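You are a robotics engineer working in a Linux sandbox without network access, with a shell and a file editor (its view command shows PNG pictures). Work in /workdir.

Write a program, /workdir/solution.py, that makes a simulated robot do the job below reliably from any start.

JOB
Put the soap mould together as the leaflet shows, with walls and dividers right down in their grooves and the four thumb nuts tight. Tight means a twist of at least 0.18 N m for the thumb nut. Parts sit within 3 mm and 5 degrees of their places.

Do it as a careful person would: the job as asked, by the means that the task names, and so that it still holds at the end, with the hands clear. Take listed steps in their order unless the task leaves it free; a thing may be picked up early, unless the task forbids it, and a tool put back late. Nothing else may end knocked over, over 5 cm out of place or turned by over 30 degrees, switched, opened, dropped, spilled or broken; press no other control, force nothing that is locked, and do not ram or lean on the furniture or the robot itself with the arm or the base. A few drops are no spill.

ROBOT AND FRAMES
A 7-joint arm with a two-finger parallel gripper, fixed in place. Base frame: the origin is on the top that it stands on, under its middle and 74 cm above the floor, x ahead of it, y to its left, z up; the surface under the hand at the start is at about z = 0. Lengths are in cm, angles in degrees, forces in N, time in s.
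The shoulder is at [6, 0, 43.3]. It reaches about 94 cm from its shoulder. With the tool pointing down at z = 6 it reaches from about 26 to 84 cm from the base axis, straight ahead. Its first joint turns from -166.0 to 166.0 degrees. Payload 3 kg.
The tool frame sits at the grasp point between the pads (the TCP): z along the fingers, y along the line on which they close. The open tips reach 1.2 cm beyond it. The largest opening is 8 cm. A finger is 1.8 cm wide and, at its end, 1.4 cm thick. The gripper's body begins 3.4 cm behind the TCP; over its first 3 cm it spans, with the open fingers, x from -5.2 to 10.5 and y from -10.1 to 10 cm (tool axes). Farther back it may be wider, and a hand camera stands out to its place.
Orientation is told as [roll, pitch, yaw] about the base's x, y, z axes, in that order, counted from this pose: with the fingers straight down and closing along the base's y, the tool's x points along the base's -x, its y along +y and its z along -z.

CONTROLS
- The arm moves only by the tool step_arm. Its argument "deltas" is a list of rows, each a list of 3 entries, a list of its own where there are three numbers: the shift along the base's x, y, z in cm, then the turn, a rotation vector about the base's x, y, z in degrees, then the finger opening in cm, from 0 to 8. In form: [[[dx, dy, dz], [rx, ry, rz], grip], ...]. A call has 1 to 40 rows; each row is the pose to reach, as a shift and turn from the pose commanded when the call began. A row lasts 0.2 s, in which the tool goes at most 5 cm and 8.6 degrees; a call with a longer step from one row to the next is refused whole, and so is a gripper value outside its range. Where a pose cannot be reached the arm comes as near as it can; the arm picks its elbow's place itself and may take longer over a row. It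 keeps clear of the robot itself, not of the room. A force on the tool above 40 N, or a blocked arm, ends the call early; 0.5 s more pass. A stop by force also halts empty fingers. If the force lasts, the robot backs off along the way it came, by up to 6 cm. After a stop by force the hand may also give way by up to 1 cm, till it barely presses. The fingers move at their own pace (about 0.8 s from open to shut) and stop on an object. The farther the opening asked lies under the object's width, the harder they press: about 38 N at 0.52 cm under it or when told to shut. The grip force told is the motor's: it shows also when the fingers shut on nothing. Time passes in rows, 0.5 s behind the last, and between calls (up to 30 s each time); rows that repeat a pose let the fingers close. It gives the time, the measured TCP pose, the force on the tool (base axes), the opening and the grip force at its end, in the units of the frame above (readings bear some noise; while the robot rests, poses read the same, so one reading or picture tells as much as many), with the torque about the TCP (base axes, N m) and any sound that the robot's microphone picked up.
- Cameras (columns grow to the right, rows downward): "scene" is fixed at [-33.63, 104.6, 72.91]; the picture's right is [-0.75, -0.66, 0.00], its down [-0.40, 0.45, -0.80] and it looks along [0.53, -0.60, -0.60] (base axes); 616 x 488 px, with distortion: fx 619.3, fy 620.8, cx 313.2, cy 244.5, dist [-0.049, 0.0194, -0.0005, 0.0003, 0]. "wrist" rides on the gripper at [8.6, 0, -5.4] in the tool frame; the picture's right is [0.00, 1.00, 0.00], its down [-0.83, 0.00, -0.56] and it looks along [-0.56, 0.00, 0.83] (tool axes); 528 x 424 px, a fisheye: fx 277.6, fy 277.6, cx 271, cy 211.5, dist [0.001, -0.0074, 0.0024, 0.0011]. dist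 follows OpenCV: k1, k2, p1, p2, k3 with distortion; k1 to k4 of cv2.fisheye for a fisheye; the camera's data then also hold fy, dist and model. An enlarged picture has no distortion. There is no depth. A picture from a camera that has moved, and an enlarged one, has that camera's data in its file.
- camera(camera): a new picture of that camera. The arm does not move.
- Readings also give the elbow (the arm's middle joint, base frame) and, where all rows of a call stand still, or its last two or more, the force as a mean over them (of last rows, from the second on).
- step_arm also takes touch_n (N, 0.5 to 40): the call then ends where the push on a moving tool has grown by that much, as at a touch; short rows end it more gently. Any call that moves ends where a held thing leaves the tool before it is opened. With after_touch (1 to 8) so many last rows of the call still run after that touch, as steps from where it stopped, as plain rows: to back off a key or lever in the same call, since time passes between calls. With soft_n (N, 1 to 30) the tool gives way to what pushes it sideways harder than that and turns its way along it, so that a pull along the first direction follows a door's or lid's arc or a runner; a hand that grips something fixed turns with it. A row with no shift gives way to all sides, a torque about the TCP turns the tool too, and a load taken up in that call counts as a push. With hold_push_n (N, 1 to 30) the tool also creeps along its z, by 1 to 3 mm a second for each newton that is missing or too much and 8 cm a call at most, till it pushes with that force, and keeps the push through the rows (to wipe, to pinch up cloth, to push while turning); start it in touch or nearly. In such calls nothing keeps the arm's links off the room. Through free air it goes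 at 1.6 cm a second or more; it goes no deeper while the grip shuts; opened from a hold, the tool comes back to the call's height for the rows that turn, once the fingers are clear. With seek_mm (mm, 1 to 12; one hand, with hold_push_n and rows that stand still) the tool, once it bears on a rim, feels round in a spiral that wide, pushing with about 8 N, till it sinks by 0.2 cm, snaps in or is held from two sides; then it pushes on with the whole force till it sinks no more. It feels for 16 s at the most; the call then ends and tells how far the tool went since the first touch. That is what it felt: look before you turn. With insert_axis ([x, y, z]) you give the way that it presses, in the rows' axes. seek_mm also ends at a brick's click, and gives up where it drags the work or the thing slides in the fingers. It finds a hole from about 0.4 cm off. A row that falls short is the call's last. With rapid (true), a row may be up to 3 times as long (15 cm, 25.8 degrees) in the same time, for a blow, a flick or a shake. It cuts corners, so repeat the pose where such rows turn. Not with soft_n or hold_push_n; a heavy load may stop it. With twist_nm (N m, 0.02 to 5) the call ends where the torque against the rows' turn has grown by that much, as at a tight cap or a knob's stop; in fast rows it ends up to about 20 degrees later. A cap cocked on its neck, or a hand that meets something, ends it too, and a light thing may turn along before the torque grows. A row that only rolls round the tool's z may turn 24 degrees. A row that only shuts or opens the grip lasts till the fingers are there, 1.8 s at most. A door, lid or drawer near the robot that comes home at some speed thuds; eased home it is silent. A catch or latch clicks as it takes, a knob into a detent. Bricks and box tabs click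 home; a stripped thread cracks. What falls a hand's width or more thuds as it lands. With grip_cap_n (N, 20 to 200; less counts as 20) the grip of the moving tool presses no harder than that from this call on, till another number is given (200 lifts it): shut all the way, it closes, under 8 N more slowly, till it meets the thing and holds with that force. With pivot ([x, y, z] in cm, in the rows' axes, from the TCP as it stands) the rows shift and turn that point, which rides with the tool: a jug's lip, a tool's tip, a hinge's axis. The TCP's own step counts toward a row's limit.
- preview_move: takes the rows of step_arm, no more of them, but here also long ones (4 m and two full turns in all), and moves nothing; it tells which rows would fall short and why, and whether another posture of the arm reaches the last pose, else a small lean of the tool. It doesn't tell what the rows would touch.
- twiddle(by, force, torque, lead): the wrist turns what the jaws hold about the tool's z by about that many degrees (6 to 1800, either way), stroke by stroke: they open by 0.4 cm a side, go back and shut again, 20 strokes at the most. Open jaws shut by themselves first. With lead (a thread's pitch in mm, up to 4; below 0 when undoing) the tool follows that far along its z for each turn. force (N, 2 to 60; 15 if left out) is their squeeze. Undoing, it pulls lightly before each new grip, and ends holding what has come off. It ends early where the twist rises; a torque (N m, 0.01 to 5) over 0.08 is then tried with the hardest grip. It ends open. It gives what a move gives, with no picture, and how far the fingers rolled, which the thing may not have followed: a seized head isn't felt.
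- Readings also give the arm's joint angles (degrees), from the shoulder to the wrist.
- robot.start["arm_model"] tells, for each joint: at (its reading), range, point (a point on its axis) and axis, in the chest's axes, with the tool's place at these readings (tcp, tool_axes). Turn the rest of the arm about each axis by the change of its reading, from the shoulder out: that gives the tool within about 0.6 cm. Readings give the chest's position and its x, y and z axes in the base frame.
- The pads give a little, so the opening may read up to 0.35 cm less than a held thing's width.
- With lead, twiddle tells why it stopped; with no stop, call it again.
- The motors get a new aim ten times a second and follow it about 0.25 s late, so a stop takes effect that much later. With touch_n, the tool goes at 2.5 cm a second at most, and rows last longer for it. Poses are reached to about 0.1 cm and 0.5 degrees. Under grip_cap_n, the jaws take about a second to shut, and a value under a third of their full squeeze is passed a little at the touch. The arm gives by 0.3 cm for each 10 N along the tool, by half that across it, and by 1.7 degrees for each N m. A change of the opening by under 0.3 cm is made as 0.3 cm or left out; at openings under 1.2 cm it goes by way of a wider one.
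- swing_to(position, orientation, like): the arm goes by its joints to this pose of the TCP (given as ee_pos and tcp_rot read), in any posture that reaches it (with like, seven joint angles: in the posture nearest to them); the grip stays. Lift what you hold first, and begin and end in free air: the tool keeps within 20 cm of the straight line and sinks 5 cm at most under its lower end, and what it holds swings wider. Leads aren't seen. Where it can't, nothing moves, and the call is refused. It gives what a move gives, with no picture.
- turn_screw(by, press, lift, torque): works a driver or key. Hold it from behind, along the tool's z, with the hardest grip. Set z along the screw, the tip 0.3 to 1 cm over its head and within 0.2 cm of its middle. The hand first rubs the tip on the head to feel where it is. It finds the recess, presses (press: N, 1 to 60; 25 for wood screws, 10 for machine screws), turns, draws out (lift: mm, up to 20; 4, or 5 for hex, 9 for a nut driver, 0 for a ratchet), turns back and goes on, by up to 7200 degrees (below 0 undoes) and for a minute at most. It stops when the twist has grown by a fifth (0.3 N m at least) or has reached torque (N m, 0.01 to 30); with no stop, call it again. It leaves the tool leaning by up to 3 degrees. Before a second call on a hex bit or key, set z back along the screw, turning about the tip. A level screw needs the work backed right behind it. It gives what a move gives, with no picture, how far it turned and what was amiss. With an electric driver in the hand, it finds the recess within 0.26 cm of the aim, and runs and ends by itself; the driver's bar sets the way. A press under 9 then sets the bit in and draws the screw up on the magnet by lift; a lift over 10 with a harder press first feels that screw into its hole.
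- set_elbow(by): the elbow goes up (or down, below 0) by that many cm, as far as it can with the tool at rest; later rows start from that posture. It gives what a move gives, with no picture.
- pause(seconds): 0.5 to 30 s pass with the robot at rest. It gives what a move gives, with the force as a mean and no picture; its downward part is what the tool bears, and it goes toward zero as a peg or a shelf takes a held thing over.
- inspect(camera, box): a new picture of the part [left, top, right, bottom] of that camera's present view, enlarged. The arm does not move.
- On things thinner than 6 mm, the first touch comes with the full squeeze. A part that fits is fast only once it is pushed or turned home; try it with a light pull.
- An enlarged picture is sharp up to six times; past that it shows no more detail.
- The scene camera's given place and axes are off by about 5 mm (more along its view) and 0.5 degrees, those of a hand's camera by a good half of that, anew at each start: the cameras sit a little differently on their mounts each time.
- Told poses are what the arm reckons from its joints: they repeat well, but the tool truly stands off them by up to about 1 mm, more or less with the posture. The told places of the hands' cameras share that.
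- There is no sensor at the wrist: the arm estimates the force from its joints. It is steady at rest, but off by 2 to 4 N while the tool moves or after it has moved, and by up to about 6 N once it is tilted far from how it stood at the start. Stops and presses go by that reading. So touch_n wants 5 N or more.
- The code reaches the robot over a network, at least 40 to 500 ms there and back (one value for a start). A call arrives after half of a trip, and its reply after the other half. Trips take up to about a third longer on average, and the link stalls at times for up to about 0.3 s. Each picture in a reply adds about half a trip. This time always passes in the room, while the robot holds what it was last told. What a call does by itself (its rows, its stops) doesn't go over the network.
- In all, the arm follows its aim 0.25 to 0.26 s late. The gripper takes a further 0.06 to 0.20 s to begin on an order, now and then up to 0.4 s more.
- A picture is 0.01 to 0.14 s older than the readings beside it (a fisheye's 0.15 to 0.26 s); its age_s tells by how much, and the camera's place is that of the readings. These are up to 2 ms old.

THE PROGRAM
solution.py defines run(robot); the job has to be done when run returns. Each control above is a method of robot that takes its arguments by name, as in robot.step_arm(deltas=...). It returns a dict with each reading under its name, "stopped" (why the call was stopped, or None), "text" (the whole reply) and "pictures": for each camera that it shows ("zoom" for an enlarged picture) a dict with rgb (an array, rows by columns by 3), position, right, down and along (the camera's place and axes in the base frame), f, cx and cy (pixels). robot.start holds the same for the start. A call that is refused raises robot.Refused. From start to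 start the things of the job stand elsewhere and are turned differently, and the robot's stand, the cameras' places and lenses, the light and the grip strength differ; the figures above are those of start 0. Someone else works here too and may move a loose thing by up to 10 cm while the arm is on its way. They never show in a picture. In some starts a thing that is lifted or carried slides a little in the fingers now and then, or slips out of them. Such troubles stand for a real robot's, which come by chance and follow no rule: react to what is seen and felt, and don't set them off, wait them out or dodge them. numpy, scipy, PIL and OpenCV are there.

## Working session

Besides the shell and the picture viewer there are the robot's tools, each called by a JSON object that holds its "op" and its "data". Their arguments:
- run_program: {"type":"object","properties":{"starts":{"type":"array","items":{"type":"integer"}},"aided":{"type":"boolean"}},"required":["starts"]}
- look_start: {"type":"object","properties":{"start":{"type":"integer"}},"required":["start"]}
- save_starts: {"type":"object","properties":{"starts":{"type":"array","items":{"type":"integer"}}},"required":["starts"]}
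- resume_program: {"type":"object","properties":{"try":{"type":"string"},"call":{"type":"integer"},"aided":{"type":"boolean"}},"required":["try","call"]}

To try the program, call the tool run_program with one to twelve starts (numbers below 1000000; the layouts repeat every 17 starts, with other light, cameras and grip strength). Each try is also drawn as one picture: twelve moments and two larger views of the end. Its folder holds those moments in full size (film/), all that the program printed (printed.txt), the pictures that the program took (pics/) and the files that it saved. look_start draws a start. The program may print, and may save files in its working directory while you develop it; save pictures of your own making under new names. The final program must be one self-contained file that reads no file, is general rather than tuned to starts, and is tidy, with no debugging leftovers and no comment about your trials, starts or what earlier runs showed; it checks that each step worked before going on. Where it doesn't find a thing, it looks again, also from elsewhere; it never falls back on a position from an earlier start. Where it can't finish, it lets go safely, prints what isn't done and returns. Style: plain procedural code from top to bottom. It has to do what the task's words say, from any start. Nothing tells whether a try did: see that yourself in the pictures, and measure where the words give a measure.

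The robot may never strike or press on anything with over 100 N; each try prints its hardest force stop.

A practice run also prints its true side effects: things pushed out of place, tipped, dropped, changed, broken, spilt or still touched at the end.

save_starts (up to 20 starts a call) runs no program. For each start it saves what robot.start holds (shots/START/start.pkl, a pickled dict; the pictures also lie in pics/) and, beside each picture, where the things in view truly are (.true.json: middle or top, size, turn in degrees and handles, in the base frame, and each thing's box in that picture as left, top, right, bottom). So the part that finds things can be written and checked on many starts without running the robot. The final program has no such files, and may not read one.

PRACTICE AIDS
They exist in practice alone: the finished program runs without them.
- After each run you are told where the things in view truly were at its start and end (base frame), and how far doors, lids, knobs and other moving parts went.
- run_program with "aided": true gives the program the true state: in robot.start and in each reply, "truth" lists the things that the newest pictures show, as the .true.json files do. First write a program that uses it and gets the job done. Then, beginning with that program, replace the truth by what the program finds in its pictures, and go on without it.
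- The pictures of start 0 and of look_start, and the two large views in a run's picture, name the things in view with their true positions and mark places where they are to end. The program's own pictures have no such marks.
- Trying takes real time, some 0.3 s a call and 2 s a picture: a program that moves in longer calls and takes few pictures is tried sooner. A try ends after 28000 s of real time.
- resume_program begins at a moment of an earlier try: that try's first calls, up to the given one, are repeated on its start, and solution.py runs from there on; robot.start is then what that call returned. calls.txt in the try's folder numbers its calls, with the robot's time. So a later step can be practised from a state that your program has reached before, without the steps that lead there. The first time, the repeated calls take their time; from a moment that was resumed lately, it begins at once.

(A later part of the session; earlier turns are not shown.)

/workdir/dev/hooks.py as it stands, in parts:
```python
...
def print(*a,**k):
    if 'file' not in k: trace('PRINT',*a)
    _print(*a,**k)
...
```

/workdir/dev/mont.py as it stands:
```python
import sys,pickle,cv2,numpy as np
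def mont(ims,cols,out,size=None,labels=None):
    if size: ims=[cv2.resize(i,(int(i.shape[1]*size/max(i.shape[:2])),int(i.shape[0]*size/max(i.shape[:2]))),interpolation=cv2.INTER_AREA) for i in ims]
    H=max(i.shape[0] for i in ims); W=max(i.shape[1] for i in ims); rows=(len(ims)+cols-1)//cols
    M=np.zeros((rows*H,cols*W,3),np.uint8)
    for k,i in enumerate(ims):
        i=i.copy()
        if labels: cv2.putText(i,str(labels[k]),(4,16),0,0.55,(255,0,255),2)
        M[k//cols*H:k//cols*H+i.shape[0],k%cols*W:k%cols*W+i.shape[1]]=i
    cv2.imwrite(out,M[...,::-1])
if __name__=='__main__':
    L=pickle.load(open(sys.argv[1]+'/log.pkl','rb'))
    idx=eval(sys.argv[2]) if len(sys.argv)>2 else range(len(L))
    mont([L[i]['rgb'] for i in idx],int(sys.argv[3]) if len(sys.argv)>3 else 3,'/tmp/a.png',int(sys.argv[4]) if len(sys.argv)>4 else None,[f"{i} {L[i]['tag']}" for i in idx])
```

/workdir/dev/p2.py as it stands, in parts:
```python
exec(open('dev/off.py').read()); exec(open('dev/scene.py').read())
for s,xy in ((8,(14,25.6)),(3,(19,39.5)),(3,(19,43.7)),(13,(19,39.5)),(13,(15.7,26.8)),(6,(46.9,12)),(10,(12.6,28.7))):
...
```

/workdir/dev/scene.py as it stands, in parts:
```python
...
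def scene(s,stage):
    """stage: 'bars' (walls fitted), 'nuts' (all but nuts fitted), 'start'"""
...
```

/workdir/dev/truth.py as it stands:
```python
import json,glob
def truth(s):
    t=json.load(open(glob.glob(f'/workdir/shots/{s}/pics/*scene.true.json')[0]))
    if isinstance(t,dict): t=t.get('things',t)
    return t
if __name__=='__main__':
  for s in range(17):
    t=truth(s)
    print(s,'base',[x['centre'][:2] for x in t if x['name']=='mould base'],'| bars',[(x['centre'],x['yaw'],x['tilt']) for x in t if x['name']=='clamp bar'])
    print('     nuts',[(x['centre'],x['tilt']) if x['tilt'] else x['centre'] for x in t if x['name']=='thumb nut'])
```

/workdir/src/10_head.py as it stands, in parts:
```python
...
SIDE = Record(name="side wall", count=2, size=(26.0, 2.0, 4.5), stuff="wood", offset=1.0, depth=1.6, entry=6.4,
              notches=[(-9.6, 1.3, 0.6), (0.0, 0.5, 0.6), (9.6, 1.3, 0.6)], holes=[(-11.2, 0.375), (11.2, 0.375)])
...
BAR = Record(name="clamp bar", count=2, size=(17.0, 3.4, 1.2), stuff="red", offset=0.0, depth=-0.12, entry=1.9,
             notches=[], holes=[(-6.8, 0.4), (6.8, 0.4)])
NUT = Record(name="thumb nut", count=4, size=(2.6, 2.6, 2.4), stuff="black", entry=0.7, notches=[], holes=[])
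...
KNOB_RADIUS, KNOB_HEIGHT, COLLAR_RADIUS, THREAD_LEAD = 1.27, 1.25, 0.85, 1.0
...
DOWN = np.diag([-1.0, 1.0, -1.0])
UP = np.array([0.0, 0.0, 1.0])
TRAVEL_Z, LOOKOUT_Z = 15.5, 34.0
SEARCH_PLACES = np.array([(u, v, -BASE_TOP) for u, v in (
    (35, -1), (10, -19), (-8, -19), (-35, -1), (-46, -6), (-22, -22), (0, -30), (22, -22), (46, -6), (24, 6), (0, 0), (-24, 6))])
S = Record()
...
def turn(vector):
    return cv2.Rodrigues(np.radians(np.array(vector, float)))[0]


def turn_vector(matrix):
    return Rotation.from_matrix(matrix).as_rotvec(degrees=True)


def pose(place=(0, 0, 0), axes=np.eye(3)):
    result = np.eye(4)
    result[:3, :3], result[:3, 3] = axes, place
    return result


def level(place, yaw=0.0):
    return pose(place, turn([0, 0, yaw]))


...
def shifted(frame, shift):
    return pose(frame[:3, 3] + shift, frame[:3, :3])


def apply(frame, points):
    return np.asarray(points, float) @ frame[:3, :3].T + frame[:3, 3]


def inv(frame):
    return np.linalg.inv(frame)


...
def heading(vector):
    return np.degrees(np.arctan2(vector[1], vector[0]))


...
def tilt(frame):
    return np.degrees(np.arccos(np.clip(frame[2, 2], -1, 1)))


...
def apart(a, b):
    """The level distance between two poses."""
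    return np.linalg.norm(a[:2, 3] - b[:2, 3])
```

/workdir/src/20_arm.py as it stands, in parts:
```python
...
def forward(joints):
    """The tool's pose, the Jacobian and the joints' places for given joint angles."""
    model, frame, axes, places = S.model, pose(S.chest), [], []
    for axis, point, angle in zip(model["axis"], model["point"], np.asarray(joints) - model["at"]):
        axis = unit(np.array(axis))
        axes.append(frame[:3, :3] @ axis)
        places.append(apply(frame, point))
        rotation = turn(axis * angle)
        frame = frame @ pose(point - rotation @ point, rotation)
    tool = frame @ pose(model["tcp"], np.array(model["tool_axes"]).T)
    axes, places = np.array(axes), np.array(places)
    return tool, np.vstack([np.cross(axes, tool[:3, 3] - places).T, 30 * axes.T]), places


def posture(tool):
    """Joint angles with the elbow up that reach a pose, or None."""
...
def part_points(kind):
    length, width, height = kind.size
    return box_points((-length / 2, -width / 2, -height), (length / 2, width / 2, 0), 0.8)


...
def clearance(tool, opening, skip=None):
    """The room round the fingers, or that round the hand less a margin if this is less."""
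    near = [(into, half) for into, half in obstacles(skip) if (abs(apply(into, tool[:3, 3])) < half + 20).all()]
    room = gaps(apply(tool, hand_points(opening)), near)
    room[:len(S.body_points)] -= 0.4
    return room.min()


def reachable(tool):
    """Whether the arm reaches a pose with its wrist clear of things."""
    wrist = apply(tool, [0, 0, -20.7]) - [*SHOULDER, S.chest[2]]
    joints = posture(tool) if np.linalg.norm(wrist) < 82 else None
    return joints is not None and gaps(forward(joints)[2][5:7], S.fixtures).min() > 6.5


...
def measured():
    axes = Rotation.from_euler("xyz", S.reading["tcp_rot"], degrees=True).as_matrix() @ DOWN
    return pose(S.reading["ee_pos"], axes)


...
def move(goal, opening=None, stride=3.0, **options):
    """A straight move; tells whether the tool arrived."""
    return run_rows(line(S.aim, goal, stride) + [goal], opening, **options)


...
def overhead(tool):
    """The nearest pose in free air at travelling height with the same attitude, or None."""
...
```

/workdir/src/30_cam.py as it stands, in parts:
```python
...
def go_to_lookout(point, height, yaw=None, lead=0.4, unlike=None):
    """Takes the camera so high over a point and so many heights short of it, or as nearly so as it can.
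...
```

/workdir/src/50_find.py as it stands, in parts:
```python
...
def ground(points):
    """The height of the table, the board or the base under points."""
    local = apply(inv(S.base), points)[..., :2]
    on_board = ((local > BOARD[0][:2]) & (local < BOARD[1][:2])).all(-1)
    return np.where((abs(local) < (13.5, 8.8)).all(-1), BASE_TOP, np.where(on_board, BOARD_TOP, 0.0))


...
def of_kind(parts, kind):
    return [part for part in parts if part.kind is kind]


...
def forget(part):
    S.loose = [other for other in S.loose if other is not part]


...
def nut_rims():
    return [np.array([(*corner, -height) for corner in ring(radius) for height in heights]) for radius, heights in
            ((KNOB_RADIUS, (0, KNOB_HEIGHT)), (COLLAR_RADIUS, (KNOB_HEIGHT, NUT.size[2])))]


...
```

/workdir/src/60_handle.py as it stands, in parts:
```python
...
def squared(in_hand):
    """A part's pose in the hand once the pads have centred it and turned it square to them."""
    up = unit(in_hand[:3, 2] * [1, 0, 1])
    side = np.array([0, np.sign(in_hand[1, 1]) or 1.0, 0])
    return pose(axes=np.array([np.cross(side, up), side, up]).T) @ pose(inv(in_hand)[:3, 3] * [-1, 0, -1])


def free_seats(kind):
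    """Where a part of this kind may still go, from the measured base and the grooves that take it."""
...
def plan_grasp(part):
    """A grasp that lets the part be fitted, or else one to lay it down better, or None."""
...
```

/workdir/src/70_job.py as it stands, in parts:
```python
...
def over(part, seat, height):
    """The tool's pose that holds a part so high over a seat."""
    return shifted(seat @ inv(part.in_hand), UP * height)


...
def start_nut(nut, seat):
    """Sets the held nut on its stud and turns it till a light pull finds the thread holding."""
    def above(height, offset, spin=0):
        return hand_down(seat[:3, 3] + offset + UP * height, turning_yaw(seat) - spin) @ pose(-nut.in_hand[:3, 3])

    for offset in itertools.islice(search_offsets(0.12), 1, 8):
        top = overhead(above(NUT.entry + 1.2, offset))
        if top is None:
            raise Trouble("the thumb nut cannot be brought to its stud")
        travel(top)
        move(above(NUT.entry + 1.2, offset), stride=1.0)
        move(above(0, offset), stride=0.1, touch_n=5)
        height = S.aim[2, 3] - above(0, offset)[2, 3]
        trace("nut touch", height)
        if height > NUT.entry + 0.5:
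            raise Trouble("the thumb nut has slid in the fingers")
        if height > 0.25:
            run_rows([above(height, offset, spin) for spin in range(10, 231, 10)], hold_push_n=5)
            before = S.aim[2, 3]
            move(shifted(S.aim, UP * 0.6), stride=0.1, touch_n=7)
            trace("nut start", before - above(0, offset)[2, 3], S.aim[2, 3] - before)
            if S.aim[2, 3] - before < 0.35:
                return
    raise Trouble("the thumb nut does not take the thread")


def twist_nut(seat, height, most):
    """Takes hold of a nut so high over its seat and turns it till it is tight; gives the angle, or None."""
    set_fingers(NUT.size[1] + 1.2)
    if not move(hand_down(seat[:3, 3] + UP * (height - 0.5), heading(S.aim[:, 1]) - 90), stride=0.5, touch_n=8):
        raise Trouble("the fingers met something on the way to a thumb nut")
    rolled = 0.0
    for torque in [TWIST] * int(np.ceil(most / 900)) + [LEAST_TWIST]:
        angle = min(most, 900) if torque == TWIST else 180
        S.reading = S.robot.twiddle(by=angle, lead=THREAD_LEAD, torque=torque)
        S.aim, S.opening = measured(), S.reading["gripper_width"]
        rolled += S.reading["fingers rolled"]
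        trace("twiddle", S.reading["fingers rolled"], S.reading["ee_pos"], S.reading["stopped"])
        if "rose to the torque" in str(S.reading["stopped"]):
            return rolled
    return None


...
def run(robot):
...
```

```bash
cd /workdir; cat > dev/fake.py <<'E'
exec(open('dev/off.py').read()); exec(open('dev/scene.py').read())
import traceback
VERB=len(sys.argv)>2
def fmt(a):
    if isinstance(a,np.ndarray) and a.shape==(4,4): return str(a[:3,3].round(1))+str(Rotation.from_matrix(a[:3,:3]).as_euler('xyz',degrees=True).round())
    return str(a)
def trace(*a):
    if VERB or a[0] in('laid','drag','refused'): print('   ',*map(fmt,a))
class Fake:
    class Refused(Exception): pass
    def __init__(s): s.T=measured(); s.w=8.; s.t=0; s.n=0; s.j=np.array(S.reading['joint angles'])
    def rep(s,stopped=None,**k):
        j=posture(s.T)
        if j is not None: s.j=j
        return dict(t=s.t,ee_pos=s.T[:3,3].tolist(),tcp_rot=Rotation.from_matrix(s.T[:3,:3]@DOWN).as_euler('xyz',degrees=True).tolist(),gripper_width=s.w,stopped=stopped,**{'joint angles':s.j.tolist()},**k)
    def step_arm(s,deltas,**o):
        assert 1<=len(deltas)<=40,len(deltas)
        T0=s.T; prev=T0; stop=None
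        for d,r,g in deltas:
            T=pose(T0[:3,3]+d,turn(r)@T0[:3,:3])
            assert np.linalg.norm(T[:3,3]-prev[:3,3])<5 and np.linalg.norm(turn_vector(T[:3,:3]@prev[:3,:3].T))<(24 if 'hold_push_n' in o else 8.6),'long row'
            p=S.held
            if p is not None and 'touch_n' in o:
                pts=apply(T@p.in_hand,np.vstack(nut_rims()) if p.kind is NUT else part_points(p.kind)); gr=ground(pts)
                if p.kind is BAR: gr=np.where(gr==3.2,7.7,gr)
                if p.kind is NUT: gr=np.where(gr==3.2,9.5,gr)
                if ((pts[:,2]-gr).min()<-.05 and T[2,3]<prev[2,3]) or (p.kind is NUT and o['touch_n']==7 and T[2,3]>prev[2,3]): stop='touch'; break
            if p is None and g==0 and o.get('touch_n')==5 and T[2,3]<prev[2,3]-.01 and np.allclose(d,deltas[-1][0]): stop='touch'; break
            prev=T; s.t+=.2
        if posture(prev) is None: print('    UNREACHABLE',fmt(prev),traceback.extract_stack()[-4].name)
        s.T=prev; s.t+=.8
        if g==0:
            if s.w>0 and S.held is None:
                fr=sys._getframe(3).f_locals; s.w=fr['part'].kind.size[1]-.1 if 'part' in fr else 0
        else: s.w=g
        return s.rep(stop)
    def swing_to(s,position,orientation,like):
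        s.T=pose(position,Rotation.from_euler('xyz',orientation,degrees=True).as_matrix()@DOWN); s.t+=3; return s.rep()
    def twiddle(s,by,lead,torque):
        s.n+=1; s.t+=by/15; s.w=3.4
        return s.rep('rose to the torque' if s.n%3==0 or by<200 else None,**{'fingers rolled':by})
def look(): S.robot.t+=1.5; return Record(tool=measured(),pose=measured()@S.mount,hand=[])
def look_closely(p,r): return look()
def fit(views,kind,guess,*a,**k): return guess,1.
def settle(views,kind,guess,*a): return guess
def grooves_right(v,k,f): return f
def stud_in(v,tip): return tip if not any(apart(pose(tip),p.pose)<1 for p in of_kind(S.fitted,NUT)) else None
def cur(): return sys._getframe(2).f_locals['part']
def bar_pose(v,g,b): return cur().pose,1.
def nut_pose(v,m):
    f=cur().pose; c=apply(f,[0,0,-KNOB_HEIGHT/2]); t=tilt(f); lean=0 if t<20 else 180 if t>140 else 70 if t<85 else 90
    g=level((0,0,0),heading(f[:,2]) if 0<lean<180 else 0)@pose(axes=turn([0,lean,0]))@pose([0,0,KNOB_HEIGHT/2])
    return shifted(g,[*c[:2],float(ground(c))-apply(g,np.vstack(nut_rims()))[:,2].min()]),1.
def note_parts(*a): pass
def survey():
    move(shifted(S.aim, UP * max(0.0, LOOKOUT_Z - S.aim[2, 3]))); f=S.base
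    go_to_lookout(f[:3,3],LOOKOUT_Z,heading(f[:,1]),.4); go_to_lookout(f[:3, 3], LOOKOUT_Z + 3, heading(f[:, 0]) + 180, 0.15)
    for spin in (270, 180): go_to_lookout(f[:3, 3], 26.0, heading(f[:, 0]) + spin, 0.33)
    for point in apply(f, SEARCH_PLACES):
        try: go_to_lookout(point, 26.0)
        except Trouble as e: print('   search',point,e)
def prepare(r): pass
for s in eval(sys.argv[1]):
    scene(s,'start'); 
    for p in S.loose: p.put_off=False
    S.robot=Fake(); t=time.time(); print('==',s)
    try: run(S.robot)
    except Exception: traceback.print_exc(file=sys.stdout)
    print('   robot',round(S.robot.t),'cpu',round(time.time()-t),flush=True)
E
(OMP_NUM_THREADS=1 timeout 570 python3 dev/fake.py "[1,3,6,8,0,2,4,5,7]" > /tmp/f1.txt 2>&1 & OMP_NUM_THREADS=1 timeout 570 python3 dev/fake.py "[14,10,15,13,9,11,12,16]" >/tmp/f2.txt 2>&1; wait); cat /tmp/f1.txt /tmp/f2.txt
```

```text
== 1
   search [12.5  9.   0. ] there is no place to look from
Trying again: the side wall cannot be brought to its place in this hold.
    laid [33.  50.   5.7][0. 0. 0.]
Trying again: the side wall cannot be brought to its place in this hold.
    laid [31.5 50.   5.7][  0.   0. 180.]
Trying again: the side wall cannot be brought to its place in this hold.
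    laid [31.5 50.   5.7][  0.   0. 180.]
Trying again: the side wall cannot be brought to its place in this hold.
    laid [31.5 50.   5.7][  0.   0. 180.]
Trying again: the side wall cannot be brought to its place in this hold.
    laid [31.5 50.   5.7][  0.   0. 180.]
Trying again: the side wall cannot be brought to its place in this hold.
    laid [31.5 50.   5.7][  0.   0. 180.]
Trying again: the side wall cannot be brought to its place in this hold.
    laid [31.5 50.   5.7][  0.   0. 180.]
Trying again: the side wall cannot be brought to its place in this hold.
    laid [31.5 50.   5.7][  0.   0. 180.]
Trying again: the side wall cannot be brought to its place in this hold.
    laid [31.5 50.   5.7][  0.   0. 180.]
Trying again: the side wall cannot be brought to its place in this hold.
    laid [31.5 50.   5.7][  0.   0. 180.]
Trying again: the side wall cannot be brought to its place in this hold.
    laid [31.5 50.   5.7][  0.   0. 180.]
Trying again: the side wall cannot be brought to its place in this hold.
    laid [31.5 50.   5.7][  0.   0. 180.]
Trying again: the side wall cannot be brought to its place in this hold.
    laid [31.5 50.   5.7][  0.   0. 180.]
Trying again: the side wall cannot be brought to its place in this hold.
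    laid [31.5 50.   5.7][  0.   0. 180.]
Trying again: the side wall cannot be brought to its place in this hold.
Not finished: not every side wall is in its place.
    laid [31.5 50.   5.7][  0.   0. 180.]
   robot 529 cpu 21
== 3
   search [12.5 14.   0. ] there is no place to look from
Trying again: the side wall cannot be brought to its place in this hold.
    laid [33.  55.   5.7][0. 0. 0.]
Trying again: the side wall cannot be brought to its place in this hold.
    laid [31.5 55.   5.7][  0.   0. 180.]
Trying again: the side wall cannot be brought to its place in this hold.
    laid [31.5 55.   5.7][  0.   0. 180.]
Trying again: the side wall cannot be brought to its place in this hold.
    laid [31.5 55.   5.7][  0.   0. 180.]
Trying again: the side wall cannot be brought to its place in this hold.
    laid [31.5 55.   5.7][  0.   0. 180.]
Trying again: the side wall cannot be brought to its place in this hold.
    laid [31.5 55.   5.7][  0.   0. 180.]
Trying again: the side wall cannot be brought to its place in this hold.
    laid [31.5 55.   5.7][  0.   0. 180.]
Trying again: the side wall cannot be brought to its place in this hold.
    laid [31.5 55.   5.7][  0.   0. 180.]
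Trying again: the side wall cannot be brought to its place in this hold.
    laid [31.5 55.   5.7][  0.   0. 180.]
Trying again: the side wall cannot be brought to its place in this hold.
    laid [31.5 55.   5.7][  0.   0. 180.]
Trying again: the side wall cannot be brought to its place in this hold.
    laid [31.5 55.   5.7][  0.   0. 180.]
Trying again: the side wall cannot be brought to its place in this hold.
    laid [31.5 55.   5.7][  0.   0. 180.]
Trying again: the side wall cannot be brought to its place in this hold.
    laid [31.5 55.   5.7][  0.   0. 180.]
Trying again: the side wall cannot be brought to its place in this hold.
    laid [31.5 55.   5.7][  0.   0. 180.]
Trying again: the side wall cannot be brought to its place in this hold.
Not finished: not every side wall is in its place.
    laid [31.5 55.   5.7][  0.   0. 180.]
   robot 527 cpu 23
== 6
   search [17.  12.5  0. ] there is no place to look from
Trying again: the end wall cannot be brought to its place in this hold.
    laid [20.  34.5  5.7][ 0.  0. 90.]
Trying again: the end wall cannot be brought to its place in this hold.
    laid [20.  34.5  5.7][ 0.  0. 90.]
Trying again: the end wall cannot be brought to its place in this hold.
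    laid [20.  34.5  5.7][ 0.  0. 90.]
Trying again: the end wall cannot be brought to its place in this hold.
    laid [20.  34.5  5.7][ 0.  0. 90.]
Trying again: the end wall cannot be brought to its place in this hold.
    laid [20.  34.5  5.7][ 0.  0. 90.]
Trying again: the end wall cannot be brought to its place in this hold.
    laid [20.  34.5  5.7][ 0.  0. 90.]
Trying again: the end wall cannot be brought to its place in this hold.
    laid [20.  34.5  5.7][ 0.  0. 90.]
Trying again: the end wall cannot be brought to its place in this hold.
    laid [20.  34.5  5.7][ 0.  0. 90.]
Trying again: the end wall cannot be brought to its place in this hold.
    laid [20.  34.5  5.7][ 0.  0. 90.]
Trying again: the end wall cannot be brought to its place in this hold.
    laid [20.  34.5  5.7][ 0.  0. 90.]
Trying again: the end wall cannot be brought to its place in this hold.
    laid [20.  34.5  5.7][ 0.  0. 90.]
Trying again: the end wall cannot be brought to its place in this hold.
    laid [20.  34.5  5.7][ 0.  0. 90.]
Trying again: the end wall cannot be brought to its place in this hold.
    laid [20.  34.5  5.7][ 0.  0. 90.]
Trying again: the end wall cannot be brought to its place in this hold.
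    laid [20.  34.5  5.7][ 0.  0. 90.]
Trying again: the end wall cannot be brought to its place in this hold.
Not finished: not every end wall is in its place.
    laid [20.  34.5  5.7][ 0.  0. 90.]
   robot 623 cpu 26
== 8
   search [12.5 14.   0. ] there is no place to look from
Trying again: the side wall cannot be brought to its place in this hold.
    laid [33.  55.   5.7][0. 0. 0.]
Trying again: the side wall cannot be brought to its place in this hold.
    laid [31.5 55.   5.7][  0.   0. 180.]
Trying again: the side wall cannot be brought to its place in this hold.
    laid [31.5 55.   5.7][  0.   0. 180.]
Trying again: the side wall cannot be brought to its place in this hold.
    laid [31.5 55.   5.7][  0.   0. 180.]
Trying again: the side wall cannot be brought to its place in this hold.
    laid [31.5 55.   5.7][  0.   0. 180.]
Trying again: the side wall cannot be brought to its place in this hold.
    laid [31.5 55.   5.7][  0.   0. 180.]
Trying again: the side wall cannot be brought to its place in this hold.
    laid [31.5 55.   5.7][  0.   0. 180.]
Trying again: the side wall cannot be brought to its place in this hold.
    laid [31.5 55.   5.7][  0.   0. 180.]
Trying again: the side wall cannot be brought to its place in this hold.
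    laid [31.5 55.   5.7][  0.   0. 180.]
Trying again: the side wall cannot be brought to its place in this hold.
    laid [31.5 55.   5.7][  0.   0. 180.]
Trying again: the side wall cannot be brought to its place in this hold.
    laid [31.5 55.   5.7][  0.   0. 180.]
Trying again: the side wall cannot be brought to its place in this hold.
    laid [31.5 55.   5.7][  0.   0. 180.]
Trying again: the side wall cannot be brought to its place in this hold.
    laid [31.5 55.   5.7][  0.   0. 180.]
Trying again: the side wall cannot be brought to its place in this hold.
    laid [31.5 55.   5.7][  0.   0. 180.]
Trying again: the side wall cannot be brought to its place in this hold.
Not finished: not every side wall is in its place.
    laid [31.5 55.   5.7][  0.   0. 180.]
   robot 529 cpu 23
== 0
Trying again: the side wall cannot be brought to its place in this hold.
    laid [19.5 46.   5.7][  0.   0. -90.]
Trying again: the side wall cannot be brought to its place in this hold.
    laid [19.5 46.   5.7][  0.   0. -90.]
Trying again: the side wall cannot be brought to its place in this hold.
    laid [19.5 46.   5.7][  0.   0. -90.]
Trying again: the side wall cannot be brought to its place in this hold.
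    laid [19.5 46.   5.7][  0.   0. -90.]
Trying again: the side wall cannot be brought to its place in this hold.
    laid [19.5 46.   5.7][  0.   0. -90.]
Trying again: the side wall cannot be brought to its place in this hold.
    laid [19.5 46.   5.7][  0.   0. -90.]
Trying again: the side wall cannot be brought to its place in this hold.
    laid [19.5 46.   5.7][  0.   0. -90.]
Trying again: the side wall cannot be brought to its place in this hold.
    laid [19.5 46.   5.7][  0.   0. -90.]
Trying again: the side wall cannot be brought to its place in this hold.
    laid [19.5 46.   5.7][  0.   0. -90.]
Trying again: the side wall cannot be brought to its place in this hold.
    laid [19.5 46.   5.7][  0.   0. -90.]
Trying again: the side wall cannot be brought to its place in this hold.
    laid [19.5 46.   5.7][  0.   0. -90.]
Trying again: the side wall cannot be brought to its place in this hold.
    laid [19.5 46.   5.7][  0.   0. -90.]
Trying again: the side wall cannot be brought to its place in this hold.
    laid [19.5 46.   5.7][  0.   0. -90.]
Trying again: the side wall cannot be brought to its place in this hold.
    laid [19.5 46.   5.7][  0.   0. -90.]
Trying again: the side wall cannot be brought to its place in this hold.
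Not finished: not every side wall is in its place.
    laid [19.5 46.   5.7][  0.   0. -90.]
   robot 532 cpu 20
== 2
Trying again: the side wall cannot be brought to its place in this hold.
    laid [33.  60.   5.7][0. 0. 0.]
Trying again: the side wall cannot be brought to its place in this hold.
    laid [31.5 60.   5.7][  0.   0. 180.]
Trying again: the side wall cannot be brought to its place in this hold.
    laid [31.5 60.   5.7][  0.   0. 180.]
Trying again: the side wall cannot be brought to its place in this hold.
    laid [31.5 60.   5.7][  0.   0. 180.]
Trying again: the side wall cannot be brought to its place in this hold.
    laid [31.5 60.   5.7][  0.   0. 180.]
Trying again: the side wall cannot be brought to its place in this hold.
    laid [31.5 60.   5.7][  0.   0. 180.]
Trying again: the side wall cannot be brought to its place in this hold.
    laid [31.5 60.   5.7][  0.   0. 180.]
Trying again: the side wall cannot be brought to its place in this hold.
    laid [31.5 60.   5.7][  0.   0. 180.]
Trying again: the side wall cannot be brought to its place in this hold.
    laid [31.5 60.   5.7][  0.   0. 180.]
Trying again: the side wall cannot be brought to its place in this hold.
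    laid [31.5 60.   5.7][  0.   0. 180.]
Trying again: the side wall cannot be brought to its place in this hold.
    laid [31.5 60.   5.7][  0.   0. 180.]
Trying again: the side wall cannot be brought to its place in this hold.
    laid [31.5 60.   5.7][  0.   0. 180.]
Trying again: the side wall cannot be brought to its place in this hold.
    laid [31.5 60.   5.7][  0.   0. 180.]
Trying again: the side wall cannot be brought to its place in this hold.
    laid [31.5 60.   5.7][  0.   0. 180.]
Trying again: the side wall cannot be brought to its place in this hold.
Not finished: not every side wall is in its place.
    laid [31.5 60.   5.7][  0.   0. 180.]
   robot 533 cpu 25
== 4
   search [12.5 14.   0. ] there is no place to look from
Trying again: the side wall cannot be brought to its place in this hold.
    laid [33.  55.   5.7][0. 0. 0.]
Trying again: the side wall cannot be brought to its place in this hold.
    laid [31.5 55.   5.7][  0.   0. 180.]
Trying again: the side wall cannot be brought to its place in this hold.
    laid [31.5 55.   5.7][  0.   0. 180.]
Trying again: the side wall cannot be brought to its place in this hold.
    laid [31.5 55.   5.7][  0.   0. 180.]
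Trying again: the side wall cannot be brought to its place in this hold.
    laid [31.5 55.   5.7][  0.   0. 180.]
Trying again: the side wall cannot be brought to its place in this hold.
    laid [31.5 55.   5.7][  0.   0. 180.]
Trying again: the side wall cannot be brought to its place in this hold.
    laid [31.5 55.   5.7][  0.   0. 180.]
Trying again: the side wall cannot be brought to its place in this hold.
    laid [31.5 55.   5.7][  0.   0. 180.]
Trying again: the side wall cannot be brought to its place in this hold.
    laid [31.5 55.   5.7][  0.   0. 180.]
Trying again: the side wall cannot be brought to its place in this hold.
    laid [31.5 55.   5.7][  0.   0. 180.]
Trying again: the side wall cannot be brought to its place in this hold.
    laid [31.5 55.   5.7][  0.   0. 180.]
Trying again: the side wall cannot be brought to its place in this hold.
    laid [31.5 55.   5.7][  0.   0. 180.]
Trying again: the side wall cannot be brought to its place in this hold.
    laid [31.5 55.   5.7][  0.   0. 180.]
Trying again: the side wall cannot be brought to its place in this hold.
    laid [31.5 55.   5.7][  0.   0. 180.]
Trying again: the side wall cannot be brought to its place in this hold.
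Not finished: not every side wall is in its place.
    laid [31.5 55.   5.7][  0.   0. 180.]
   robot 529 cpu 22
== 5
Trying again: the side wall cannot be brought to its place in this hold.
    laid [33.  60.   5.7][0. 0. 0.]
Trying again: the side wall cannot be brought to its place in this hold.
    laid [31.5 60.   5.7][  0.   0. 180.]
Trying again: the side wall cannot be brought to its place in this hold.
    laid [31.5 60.   5.7][  0.   0. 180.]
Trying again: the side wall cannot be brought to its place in this hold.
    laid [31.5 60.   5.7][  0.   0. 180.]
Trying again: the side wall cannot be brought to its place in this hold.
    laid [31.5 60.   5.7][  0.   0. 180.]
Trying again: the side wall cannot be brought to its place in this hold.
    laid [31.5 60.   5.7][  0.   0. 180.]
Trying again: the side wall cannot be brought to its place in this hold.
    laid [31.5 60.   5.7][  0.   0. 180.]
Trying again: the side wall cannot be brought to its place in this hold.
    laid [31.5 60.   5.7][  0.   0. 180.]
Trying again: the side wall cannot be brought to its place in this hold.
    laid [31.5 60.   5.7][  0.   0. 180.]
Trying again: the side wall cannot be brought to its place in this hold.
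    laid [31.5 60.   5.7][  0.   0. 180.]
Trying again: the side wall cannot be brought to its place in this hold.
    laid [31.5 60.   5.7][  0.   0. 180.]
Trying again: the side wall cannot be brought to its place in this hold.
    laid [31.5 60.   5.7][  0.   0. 180.]
Trying again: the side wall cannot be brought to its place in this hold.
    laid [31.5 60.   5.7][  0.   0. 180.]
Trying again: the side wall cannot be brought to its place in this hold.
    laid [31.5 60.   5.7][  0.   0. 180.]
Trying again: the side wall cannot be brought to its place in this hold.
Not finished: not every side wall is in its place.
    laid [31.5 60.   5.7][  0.   0. 180.]
   robot 534 cpu 25
== 7
Trying again: the side wall cannot be brought to its place in this hold.
    laid [33.  60.   5.7][0. 0. 0.]
Trying again: the side wall cannot be brought to its place in this hold.
    laid [31.5 60.   5.7][  0.   0. 180.]
Trying again: the side wall cannot be brought to its place in this hold.
    laid [31.5 60.   5.7][  0.   0. 180.]
Trying again: the side wall cannot be brought to its place in this hold.
< truncated lines 278-293 >
...ts place in this hold.
    laid [31.5 60.   5.7][  0.   0. 180.]
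Trying again: the side wall cannot be brought to its place in this hold.
    laid [31.5 60.   5.7][  0.   0. 180.]
Trying again: the side wall cannot be brought to its place in this hold.
    laid [31.5 60.   5.7][  0.   0. 180.]
Trying again: the side wall cannot be brought to its place in this hold.
Not finished: not every side wall is in its place.
    laid [31.5 60.   5.7][  0.   0. 180.]
   robot 533 cpu 20
== 14
   search [12.5 14.   0. ] there is no place to look from
Trying again: the side wall cannot be brought to its place in this hold.
    laid [19.5 45.   5.7][ 0.  0. 90.]
Trying again: the side wall cannot be brought to its place in this hold.
    laid [19.5 45.   5.7][ 0.  0. 90.]
Trying again: the side wall cannot be brought to its place in this hold.
    laid [19.5 45.   5.7][ 0.  0. 90.]
Trying again: the side wall cannot be brought to its place in this hold.
    laid [19.5 45.   5.7][ 0.  0. 90.]
Trying again: the side wall cannot be brought to its place in this hold.
    laid [19.5 45.   5.7][ 0.  0. 90.]
Trying again: the side wall cannot be brought to its place in this hold.
    laid [19.5 45.   5.7][ 0.  0. 90.]
Trying again: the side wall cannot be brought to its place in this hold.
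    laid [19.5 45.   5.7][ 0.  0. 90.]
Trying again: the side wall cannot be brought to its place in this hold.
    laid [19.5 45.   5.7][ 0.  0. 90.]
Trying again: the side wall cannot be brought to its place in this hold.
    laid [19.5 45.   5.7][ 0.  0. 90.]
Trying again: the side wall cannot be brought to its place in this hold.
    laid [19.5 45.   5.7][ 0.  0. 90.]
Trying again: the side wall cannot be brought to its place in this hold.
    laid [19.5 45.   5.7][ 0.  0. 90.]
Trying again: the side wall cannot be brought to its place in this hold.
    laid [19.5 45.   5.7][ 0.  0. 90.]
Trying again: the side wall cannot be brought to its place in this hold.
    laid [19.5 45.   5.7][ 0.  0. 90.]
Trying again: the side wall cannot be brought to its place in this hold.
    laid [19.5 45.   5.7][ 0.  0. 90.]
Trying again: the side wall cannot be brought to its place in this hold.
Not finished: not every side wall is in its place.
    laid [19.5 45.   5.7][ 0.  0. 90.]
   robot 527 cpu 24
== 10
   search [12.5 14.   0. ] there is no place to look from
Trying again: the side wall cannot be brought to its place in this hold.
    laid [33.  55.   5.7][0. 0. 0.]
Trying again: the side wall cannot be brought to its place in this hold.
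    laid [31.5 55.   5.7][  0.   0. 180.]
Trying again: the side wall cannot be brought to its place in this hold.
    laid [31.5 55.   5.7][  0.   0. 180.]
Trying again: the side wall cannot be brought to its place in this hold.
    laid [31.5 55.   5.7][  0.   0. 180.]
Trying again: the side wall cannot be brought to its place in this hold.
    laid [31.5 55.   5.7][  0.   0. 180.]
Trying again: the side wall cannot be brought to its place in this hold.
    laid [31.5 55.   5.7][  0.   0. 180.]
Trying again: the side wall cannot be brought to its place in this hold.
    laid [31.5 55.   5.7][  0.   0. 180.]
Trying again: the side wall cannot be brought to its place in this hold.
    laid [31.5 55.   5.7][  0.   0. 180.]
Trying again: the side wall cannot be brought to its place in this hold.
    laid [31.5 55.   5.7][  0.   0. 180.]
Trying again: the side wall cannot be brought to its place in this hold.
    laid [31.5 55.   5.7][  0.   0. 180.]
Trying again: the side wall cannot be brought to its place in this hold.
    laid [31.5 55.   5.7][  0.   0. 180.]
Trying again: the side wall cannot be brought to its place in this hold.
    laid [31.5 55.   5.7][  0.   0. 180.]
Trying again: the side wall cannot be brought to its place in this hold.
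    laid [31.5 55.   5.7][  0.   0. 180.]
Trying again: the side wall cannot be brought to its place in this hold.
    laid [31.5 55.   5.7][  0.   0. 180.]
Trying again: the side wall cannot be brought to its place in this hold.
Not finished: not every side wall is in its place.
    laid [31.5 55.   5.7][  0.   0. 180.]
   robot 527 cpu 29
== 15
Trying again: the side wall cannot be brought to its place in this hold.
    laid [33.  60.   5.7][0. 0. 0.]
Trying again: the side wall cannot be brought to its place in this hold.
    laid [31.5 60.   5.7][  0.   0. 180.]
Trying again: the side wall cannot be brought to its place in this hold.
    laid [31.5 60.   5.7][  0.   0. 180.]
Trying again: the side wall cannot be brought to its place in this hold.
    laid [31.5 60.   5.7][  0.   0. 180.]
Trying again: the side wall cannot be brought to its place in this hold.
    laid [31.5 60.   5.7][  0.   0. 180.]
Trying again: the side wall cannot be brought to its place in this hold.
    laid [31.5 60.   5.7][  0.   0. 180.]
Trying again: the side wall cannot be brought to its place in this hold.
    laid [31.5 60.   5.7][  0.   0. 180.]
Trying again: the side wall cannot be brought to its place in this hold.
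    laid [31.5 60.   5.7][  0.   0. 180.]
Trying again: the side wall cannot be brought to its place in this hold.
    laid [31.5 60.   5.7][  0.   0. 180.]
Trying again: the side wall cannot be brought to its place in this hold.
    laid [31.5 60.   5.7][  0.   0. 180.]
Trying again: the side wall cannot be brought to its place in this hold.
    laid [31.5 60.   5.7][  0.   0. 180.]
Trying again: the side wall cannot be brought to its place in this hold.
    laid [31.5 60.   5.7][  0.   0. 180.]
Trying again: the side wall cannot be brought to its place in this hold.
    laid [31.5 60.   5.7][  0.   0. 180.]
Trying again: the side wall cannot be brought to its place in this hold.
    laid [31.5 60.   5.7][  0.   0. 180.]
Trying again: the side wall cannot be brought to its place in this hold.
Not finished: not every side wall is in its place.
    laid [31.5 60.   5.7][  0.   0. 180.]
   robot 533 cpu 25
== 13
   search [12.5 14.   0. ] there is no place to look from
Trying again: the side wall cannot be brought to its place in this hold.
    laid [33.  55.   5.7][0. 0. 0.]
Trying again: the side wall cannot be brought to its place in this hold.
    laid [31.5 55.   5.7][  0.   0. 180.]
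Trying again: the side wall cannot be brought to its place in this hold.
    laid [31.5 55.   5.7][  0.   0. 180.]
Trying again: the side wall cannot be brought to its place in this hold.
    laid [31.5 55.   5.7][  0.   0. 180.]
Trying again: the side wall cannot be brought to its place in this hold.
    laid [31.5 55.   5.7][  0.   0. 180.]
Trying again: the side wall cannot be brought to its place in this hold.
    laid [31.5 55.   5.7][  0.   0. 180.]
Trying again: the side wall cannot be brought to its place in this hold.
    laid [31.5 55.   5.7][  0.   0. 180.]
Trying again: the side wall cannot be brought to its place in this hold.
    laid [31.5 55.   5.7][  0.   0. 180.]
Trying again: the side wall cannot be brought to its place in this hold.
    laid [31.5 55.   5.7][  0.   0. 180.]
Trying again: the side wall cannot be brought to its place in this hold.
    laid [31.5 55.   5.7][  0.   0. 180.]
Trying again: the side wall cannot be brought to its place in this hold.
    laid [31.5 55.   5.7][  0.   0. 180.]
Trying again: the side wall cannot be brought to its place in this hold.
    laid [31.5 55.   5.7][  0.   0. 180.]
Trying again: the side wall cannot be brought to its place in this hold.
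    laid [31.5 55.   5.7][  0.   0. 180.]
Trying again: the side wall cannot be brought to its place in this hold.
    laid [31.5 55.   5.7][  0.   0. 180.]
Trying again: the side wall cannot be brought to its place in this hold.
Not finished: not every side wall is in its place.
    laid [31.5 55.   5.7][  0.   0. 180.]
   robot 529 cpu 23
== 9
Trying again: the side wall cannot be brought to its place in this hold.
    laid [33.  60.   5.7][0. 0. 0.]
Trying again: the side wall cannot be brought to its place in this hold.
    laid [31.5 60.   5.7][  0.   0. 180.]
Trying again: the side wall cannot be brought to its place in this hold.
    laid [31.5 60.   5.7][  0.   0. 180.]
Trying again: the side wall cannot be brought to its place in this hold.
    laid [31.5 60.   5.7][  0.   0. 180.]
Trying again: the side wall cannot be brought to its place in this hold.
    laid [31.5 60.   5.7][  0.   0. 180.]
Trying again: the side wall cannot be brought to its place in this hold.
    laid [31.5 60.   5.7][  0.   0. 180.]
Trying again: the side wall cannot be brought to its place in this hold.
    laid [31.5 60.   5.7][  0.   0. 180.]
Trying again: the side wall cannot be brought to its place in this hold.
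    laid [31.5 60.   5.7][  0.   0. 180.]
Trying again: the side wall cannot be brought to its place in this hold.
    laid [31.5 60.   5.7][  0.   0. 180.]
Trying again: the side wall cannot be brought to its place in this hold.
    laid [31.5 60.   5.7][  0.   0. 180.]
Trying again: the side wall cannot be brought to its place in this hold.
    laid [31.5 60.   5.7][  0.   0. 180.]
Trying again: the side wall cannot be brought to its place in this hold.
    laid [31.5 60.   5.7][  0.   0. 180.]
Trying again: the side wall cannot be brought to its place in this hold.
    laid [31.5 60.   5.7][  0.   0. 180.]
Trying again: the side wall cannot be brought to its place in this hold.
    laid [31.5 60.   5.7][  0.   0. 180.]
Trying again: the side wall cannot be brought to its place in this hold.
Not finished: not every side wall is in its place.
    laid [31.5 60.   5.7][  0.   0. 180.]
   robot 534 cpu 19
== 11
   search [12.5 14.   0. ] there is no place to look from
Trying again: the side wall cannot be brought to its place in this hold.
    laid [33.  55.   5.7][0. 0. 0.]
Trying again: the side wall cannot be brought to its place in this hold.
    laid [33.  55.   5.7][0. 0. 0.]
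Trying again: the side wall cannot be brought to its place in this hold.
    laid [33.  55.   5.7][0. 0. 0.]
Trying again: the side wall cannot be brought to its place in this hold.
    laid [33.  55.   5.7][0. 0. 0.]
Trying again: the side wall cannot be brought to its place in this hold.
    laid [33.  55.   5.7][0. 0. 0.]
Trying again: the side wall cannot be brought to its place in this hold.
    laid [33.  55.   5.7][0. 0. 0.]
Trying again: the side wall cannot be brought to its place in this hold.
    laid [33.  55.   5.7][0. 0. 0.]
Trying again: the side wall cannot be brought to its place in this hold.
    laid [33.  55.   5.7][0. 0. 0.]
Trying again: the side wall cannot be brought to its place in this hold.
    laid [33.  55.   5.7][0. 0. 0.]
Trying again: the side wall cannot be brought to its place in this hold.
    laid [33.  55.   5.7][0. 0. 0.]
Trying again: the side wall cannot be brought to its place in this hold.
    laid [33.  55.   5.7][0. 0. 0.]
Trying again: the side wall cannot be brought to its place in this hold.
    laid [33.  55.   5.7][0. 0. 0.]
Trying again: the side wall cannot be brought to its place in this hold.
    laid [33.  55.   5.7][0. 0. 0.]
Trying again: the side wall cannot be brought to its place in this hold.
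    laid [33.  55.   5.7][0. 0. 0.]
Trying again: the side wall cannot be brought to its place in this hold.
Not finished: not every side wall is in its place.
    laid [33.  55.   5.7][0. 0. 0.]
   robot 527 cpu 25
== 12
   search [12.5 14.   0. ] there is no place to look from
Trying again: the side wall cannot be brought to its place in this hold.
    laid [19.5 45.   5.7][ 0.  0. 90.]
Trying again: the side wall cannot be brought to its place in this hold.
    laid [19.5 45.   5.7][ 0.  0. 90.]
Trying again: the side wall cannot be brought to its place in this hold.
    laid [19.5 45.   5.7][ 0.  0. 90.]
Trying again: the side wall cannot be brought to its place in this hold.
    laid [19.5 45.   5.7][ 0.  0. 90.]
Trying again: the side wall cannot be brought to its place in this hold.
    laid [19.5 45.   5.7][ 0.  0. 90.]
Trying again: the side wall cannot be brought to its place in this hold.
    laid [19.5 45.   5.7][ 0.  0. 90.]
Trying again: the side wall cannot be brought to its place in this hold.
    laid [19.5 45.   5.7][ 0.  0. 90.]
Trying again: the side wall cannot be brought to its place in this hold.
    laid [19.5 45.   5.7][ 0.  0. 90.]
Trying again: the side wall cannot be brought to its place in this hold.
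    laid [19.5 45.   5.7][ 0.  0. 90.]
Trying again: the side wall cannot be brought to its place in this hold.
    laid [19.5 45.   5.7][ 0.  0. 90.]
Trying again: the side wall cannot be brought to its place in this hold.
    laid [19.5 45.   5.7][ 0.  0. 90.]
Trying again: the side wall cannot be brought to its place in this hold.
    laid [19.5 45.   5.7][ 0.  0. 90.]
Trying again: the side wall cannot be brought to its place in this hold.
    laid [19.5 45.   5.7][ 0.  0. 90.]
Trying again: the side wall cannot be brought to its place in this hold.
    laid [19.5 45.   5.7][ 0.  0. 90.]
Trying again: the side wall cannot be brought to its place in this hold.
Not finished: not every side wall is in its place.
    laid [19.5 45.   5.7][ 0.  0. 90.]
   robot 527 cpu 26
== 16
Trying again: the side wall cannot be brought to its place in this hold.
    laid [19.5 46.   5.7][  0.   0. -90.]
Trying again: the side wall cannot be brought to its place in this hold.
    laid [19.5 46.   5.7][  0.   0. -90.]
Trying again: the side wall cannot be brought to its place in this hold.
    laid [19.5 46.   5.7][  0.   0. -90.]
Trying again: the side wall cannot be brought to its place in this hold.
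    laid [19.5 46.   5.7][  0.   0. -90.]
Trying again: the side wall cannot be brought to its place in this hold.
    laid [19.5 46.   5.7][  0.   0. -90.]
Trying again: the side wall cannot be brought to its place in this hold.
    laid [19.5 46.   5.7][  0.   0. -90.]
Trying again: the side wall cannot be brought to its place in this hold.
    laid [19.5 46.   5.7][  0.   0. -90.]
Trying again: the side wall cannot be brought to its place in this hold.
    laid [19.5 46.   5.7][  0.   0. -90.]
Trying again: the side wall cannot be brought to its place in this hold.
    laid [19.5 46.   5.7][  0.   0. -90.]
Trying again: the side wall cannot be brought to its place in this hold.
    laid [19.5 46.   5.7][  0.   0. -90.]
Trying again: the side wall cannot be brought to its place in this hold.
    laid [19.5 46.   5.7][  0.   0. -90.]
Trying again: the side wall cannot be brought to its place in this hold.
    laid [19.5 46.   5.7][  0.   0. -90.]
Trying again: the side wall cannot be brought to its place in this hold.
    laid [19.5 46.   5.7][  0.   0. -90.]
Trying again: the side wall cannot be brought to its place in this hold.
    laid [19.5 46.   5.7][  0.   0. -90.]
Trying again: the side wall cannot be brought to its place in this hold.
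Not finished: not every side wall is in its place.
    laid [19.5 46.   5.7][  0.   0. -90.]
   robot 532 cpu 25
```

```bash
cd /workdir; cat > /tmp/d.py <<'E'
exec(open('dev/off.py').read()); exec(open('dev/scene.py').read())
scene(1,'start')
p=of_kind(S.loose,SIDE)[0]; g=plan_grasp(p); print(g.ready,g.hold)
forget(p); p.in_hand=squared(inv(g.hold)); print(p.in_hand,inv(g.hold))
for seat in free_seats(SIDE):
    T=seat@inv(p.in_hand); print(T[:3,3],heading(T[:,1])-90,clearance(T,3,p),posture(T),reachable(shifted(T,UP*7.9)), overhead(over(p,seat,8.9)))
E
python3 /tmp/d.py; timeout 100 python3 dev/fake.py "[1]" v | head -20
```

```text
True [[-1.   0.   0.  -1. ]
 [ 0.   1.   0.   0. ]
 [ 0.   0.  -1.  -1.6]
 [ 0.   0.   0.   1. ]]
[[-1.   0.   0.  -1. ]
 [ 0.   1.   0.   0. ]
 [ 0.   0.  -1.  -1.6]
 [ 0.   0.   0.   1. ]] [[-1.  -0.  -0.  -1. ]
 [ 0.   1.   0.   0. ]
 [-0.  -0.  -1.  -1.6]
 [ 0.   0.   0.   1. ]]
[41.3 30.   6.1] 90.0 1.1297058540808549 [ 40.36  35.81  -0.   138.    -0.     6.19 -49.63] True [[-0.  -1.   0.  41.3]
 [-1.   0.   0.  30. ]
 [ 0.   0.  -1.  15.5]
 [ 0.   0.   0.   1. ]]
[27.7 32.   6.1] -90.0 1.1297058540808558 [  53.93   32.36   -1.62  150.59  -16.4    -3.06 -201.  ] True None
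== 1
   search [12.5  9.   0. ] there is no place to look from
    stock side wall [33.5 50.   5.8][  0.   0. 180.]
    stock end wall [34.5 56.   5.8][  0.   0. 180.]
    stock clamp bar [37.1 69.4  2.4][  0.   0. 159.]
    stock side wall [33.5 12.   5.8][0. 0. 0.]
    stock end wall [34.5  6.   5.8][0. 0. 0.]
    stock clamp bar [27.5 -8.2  2.4][ 0.  0. 44.]
    stock long divider [34.5 61.5  5.6][0. 0. 0.]
    stock short divider [34.5  0.5  5.6][0. 0. 0.]
    stock thumb nut [13.7 46.7  2.4][0. 0. 0.]
    stock thumb nut [10.7 33.6  2.4][0. 0. 0.]
    stock thumb nut [14.  28.1  2.4][0. 0. 0.]
    stock thumb nut [ 9.9 22.3  2.4][0. 0. 0.]
    located side wall [33.5 50.   5.7][  0.   0. 180.] 1.0
    plan ('[-1.   0.  -1.6][180.   0. 180.]', True)
    confirm [0. 0. 0.][0. 0. 0.] 1.0
    gripped [0. 0. 0.][0. 0. 0.] 1.0 1.9
    held [ 0.  0. -0.][0. 0. 0.] 1.08 False
Trying again: the side wall cannot be brought to its place in this hold.
```

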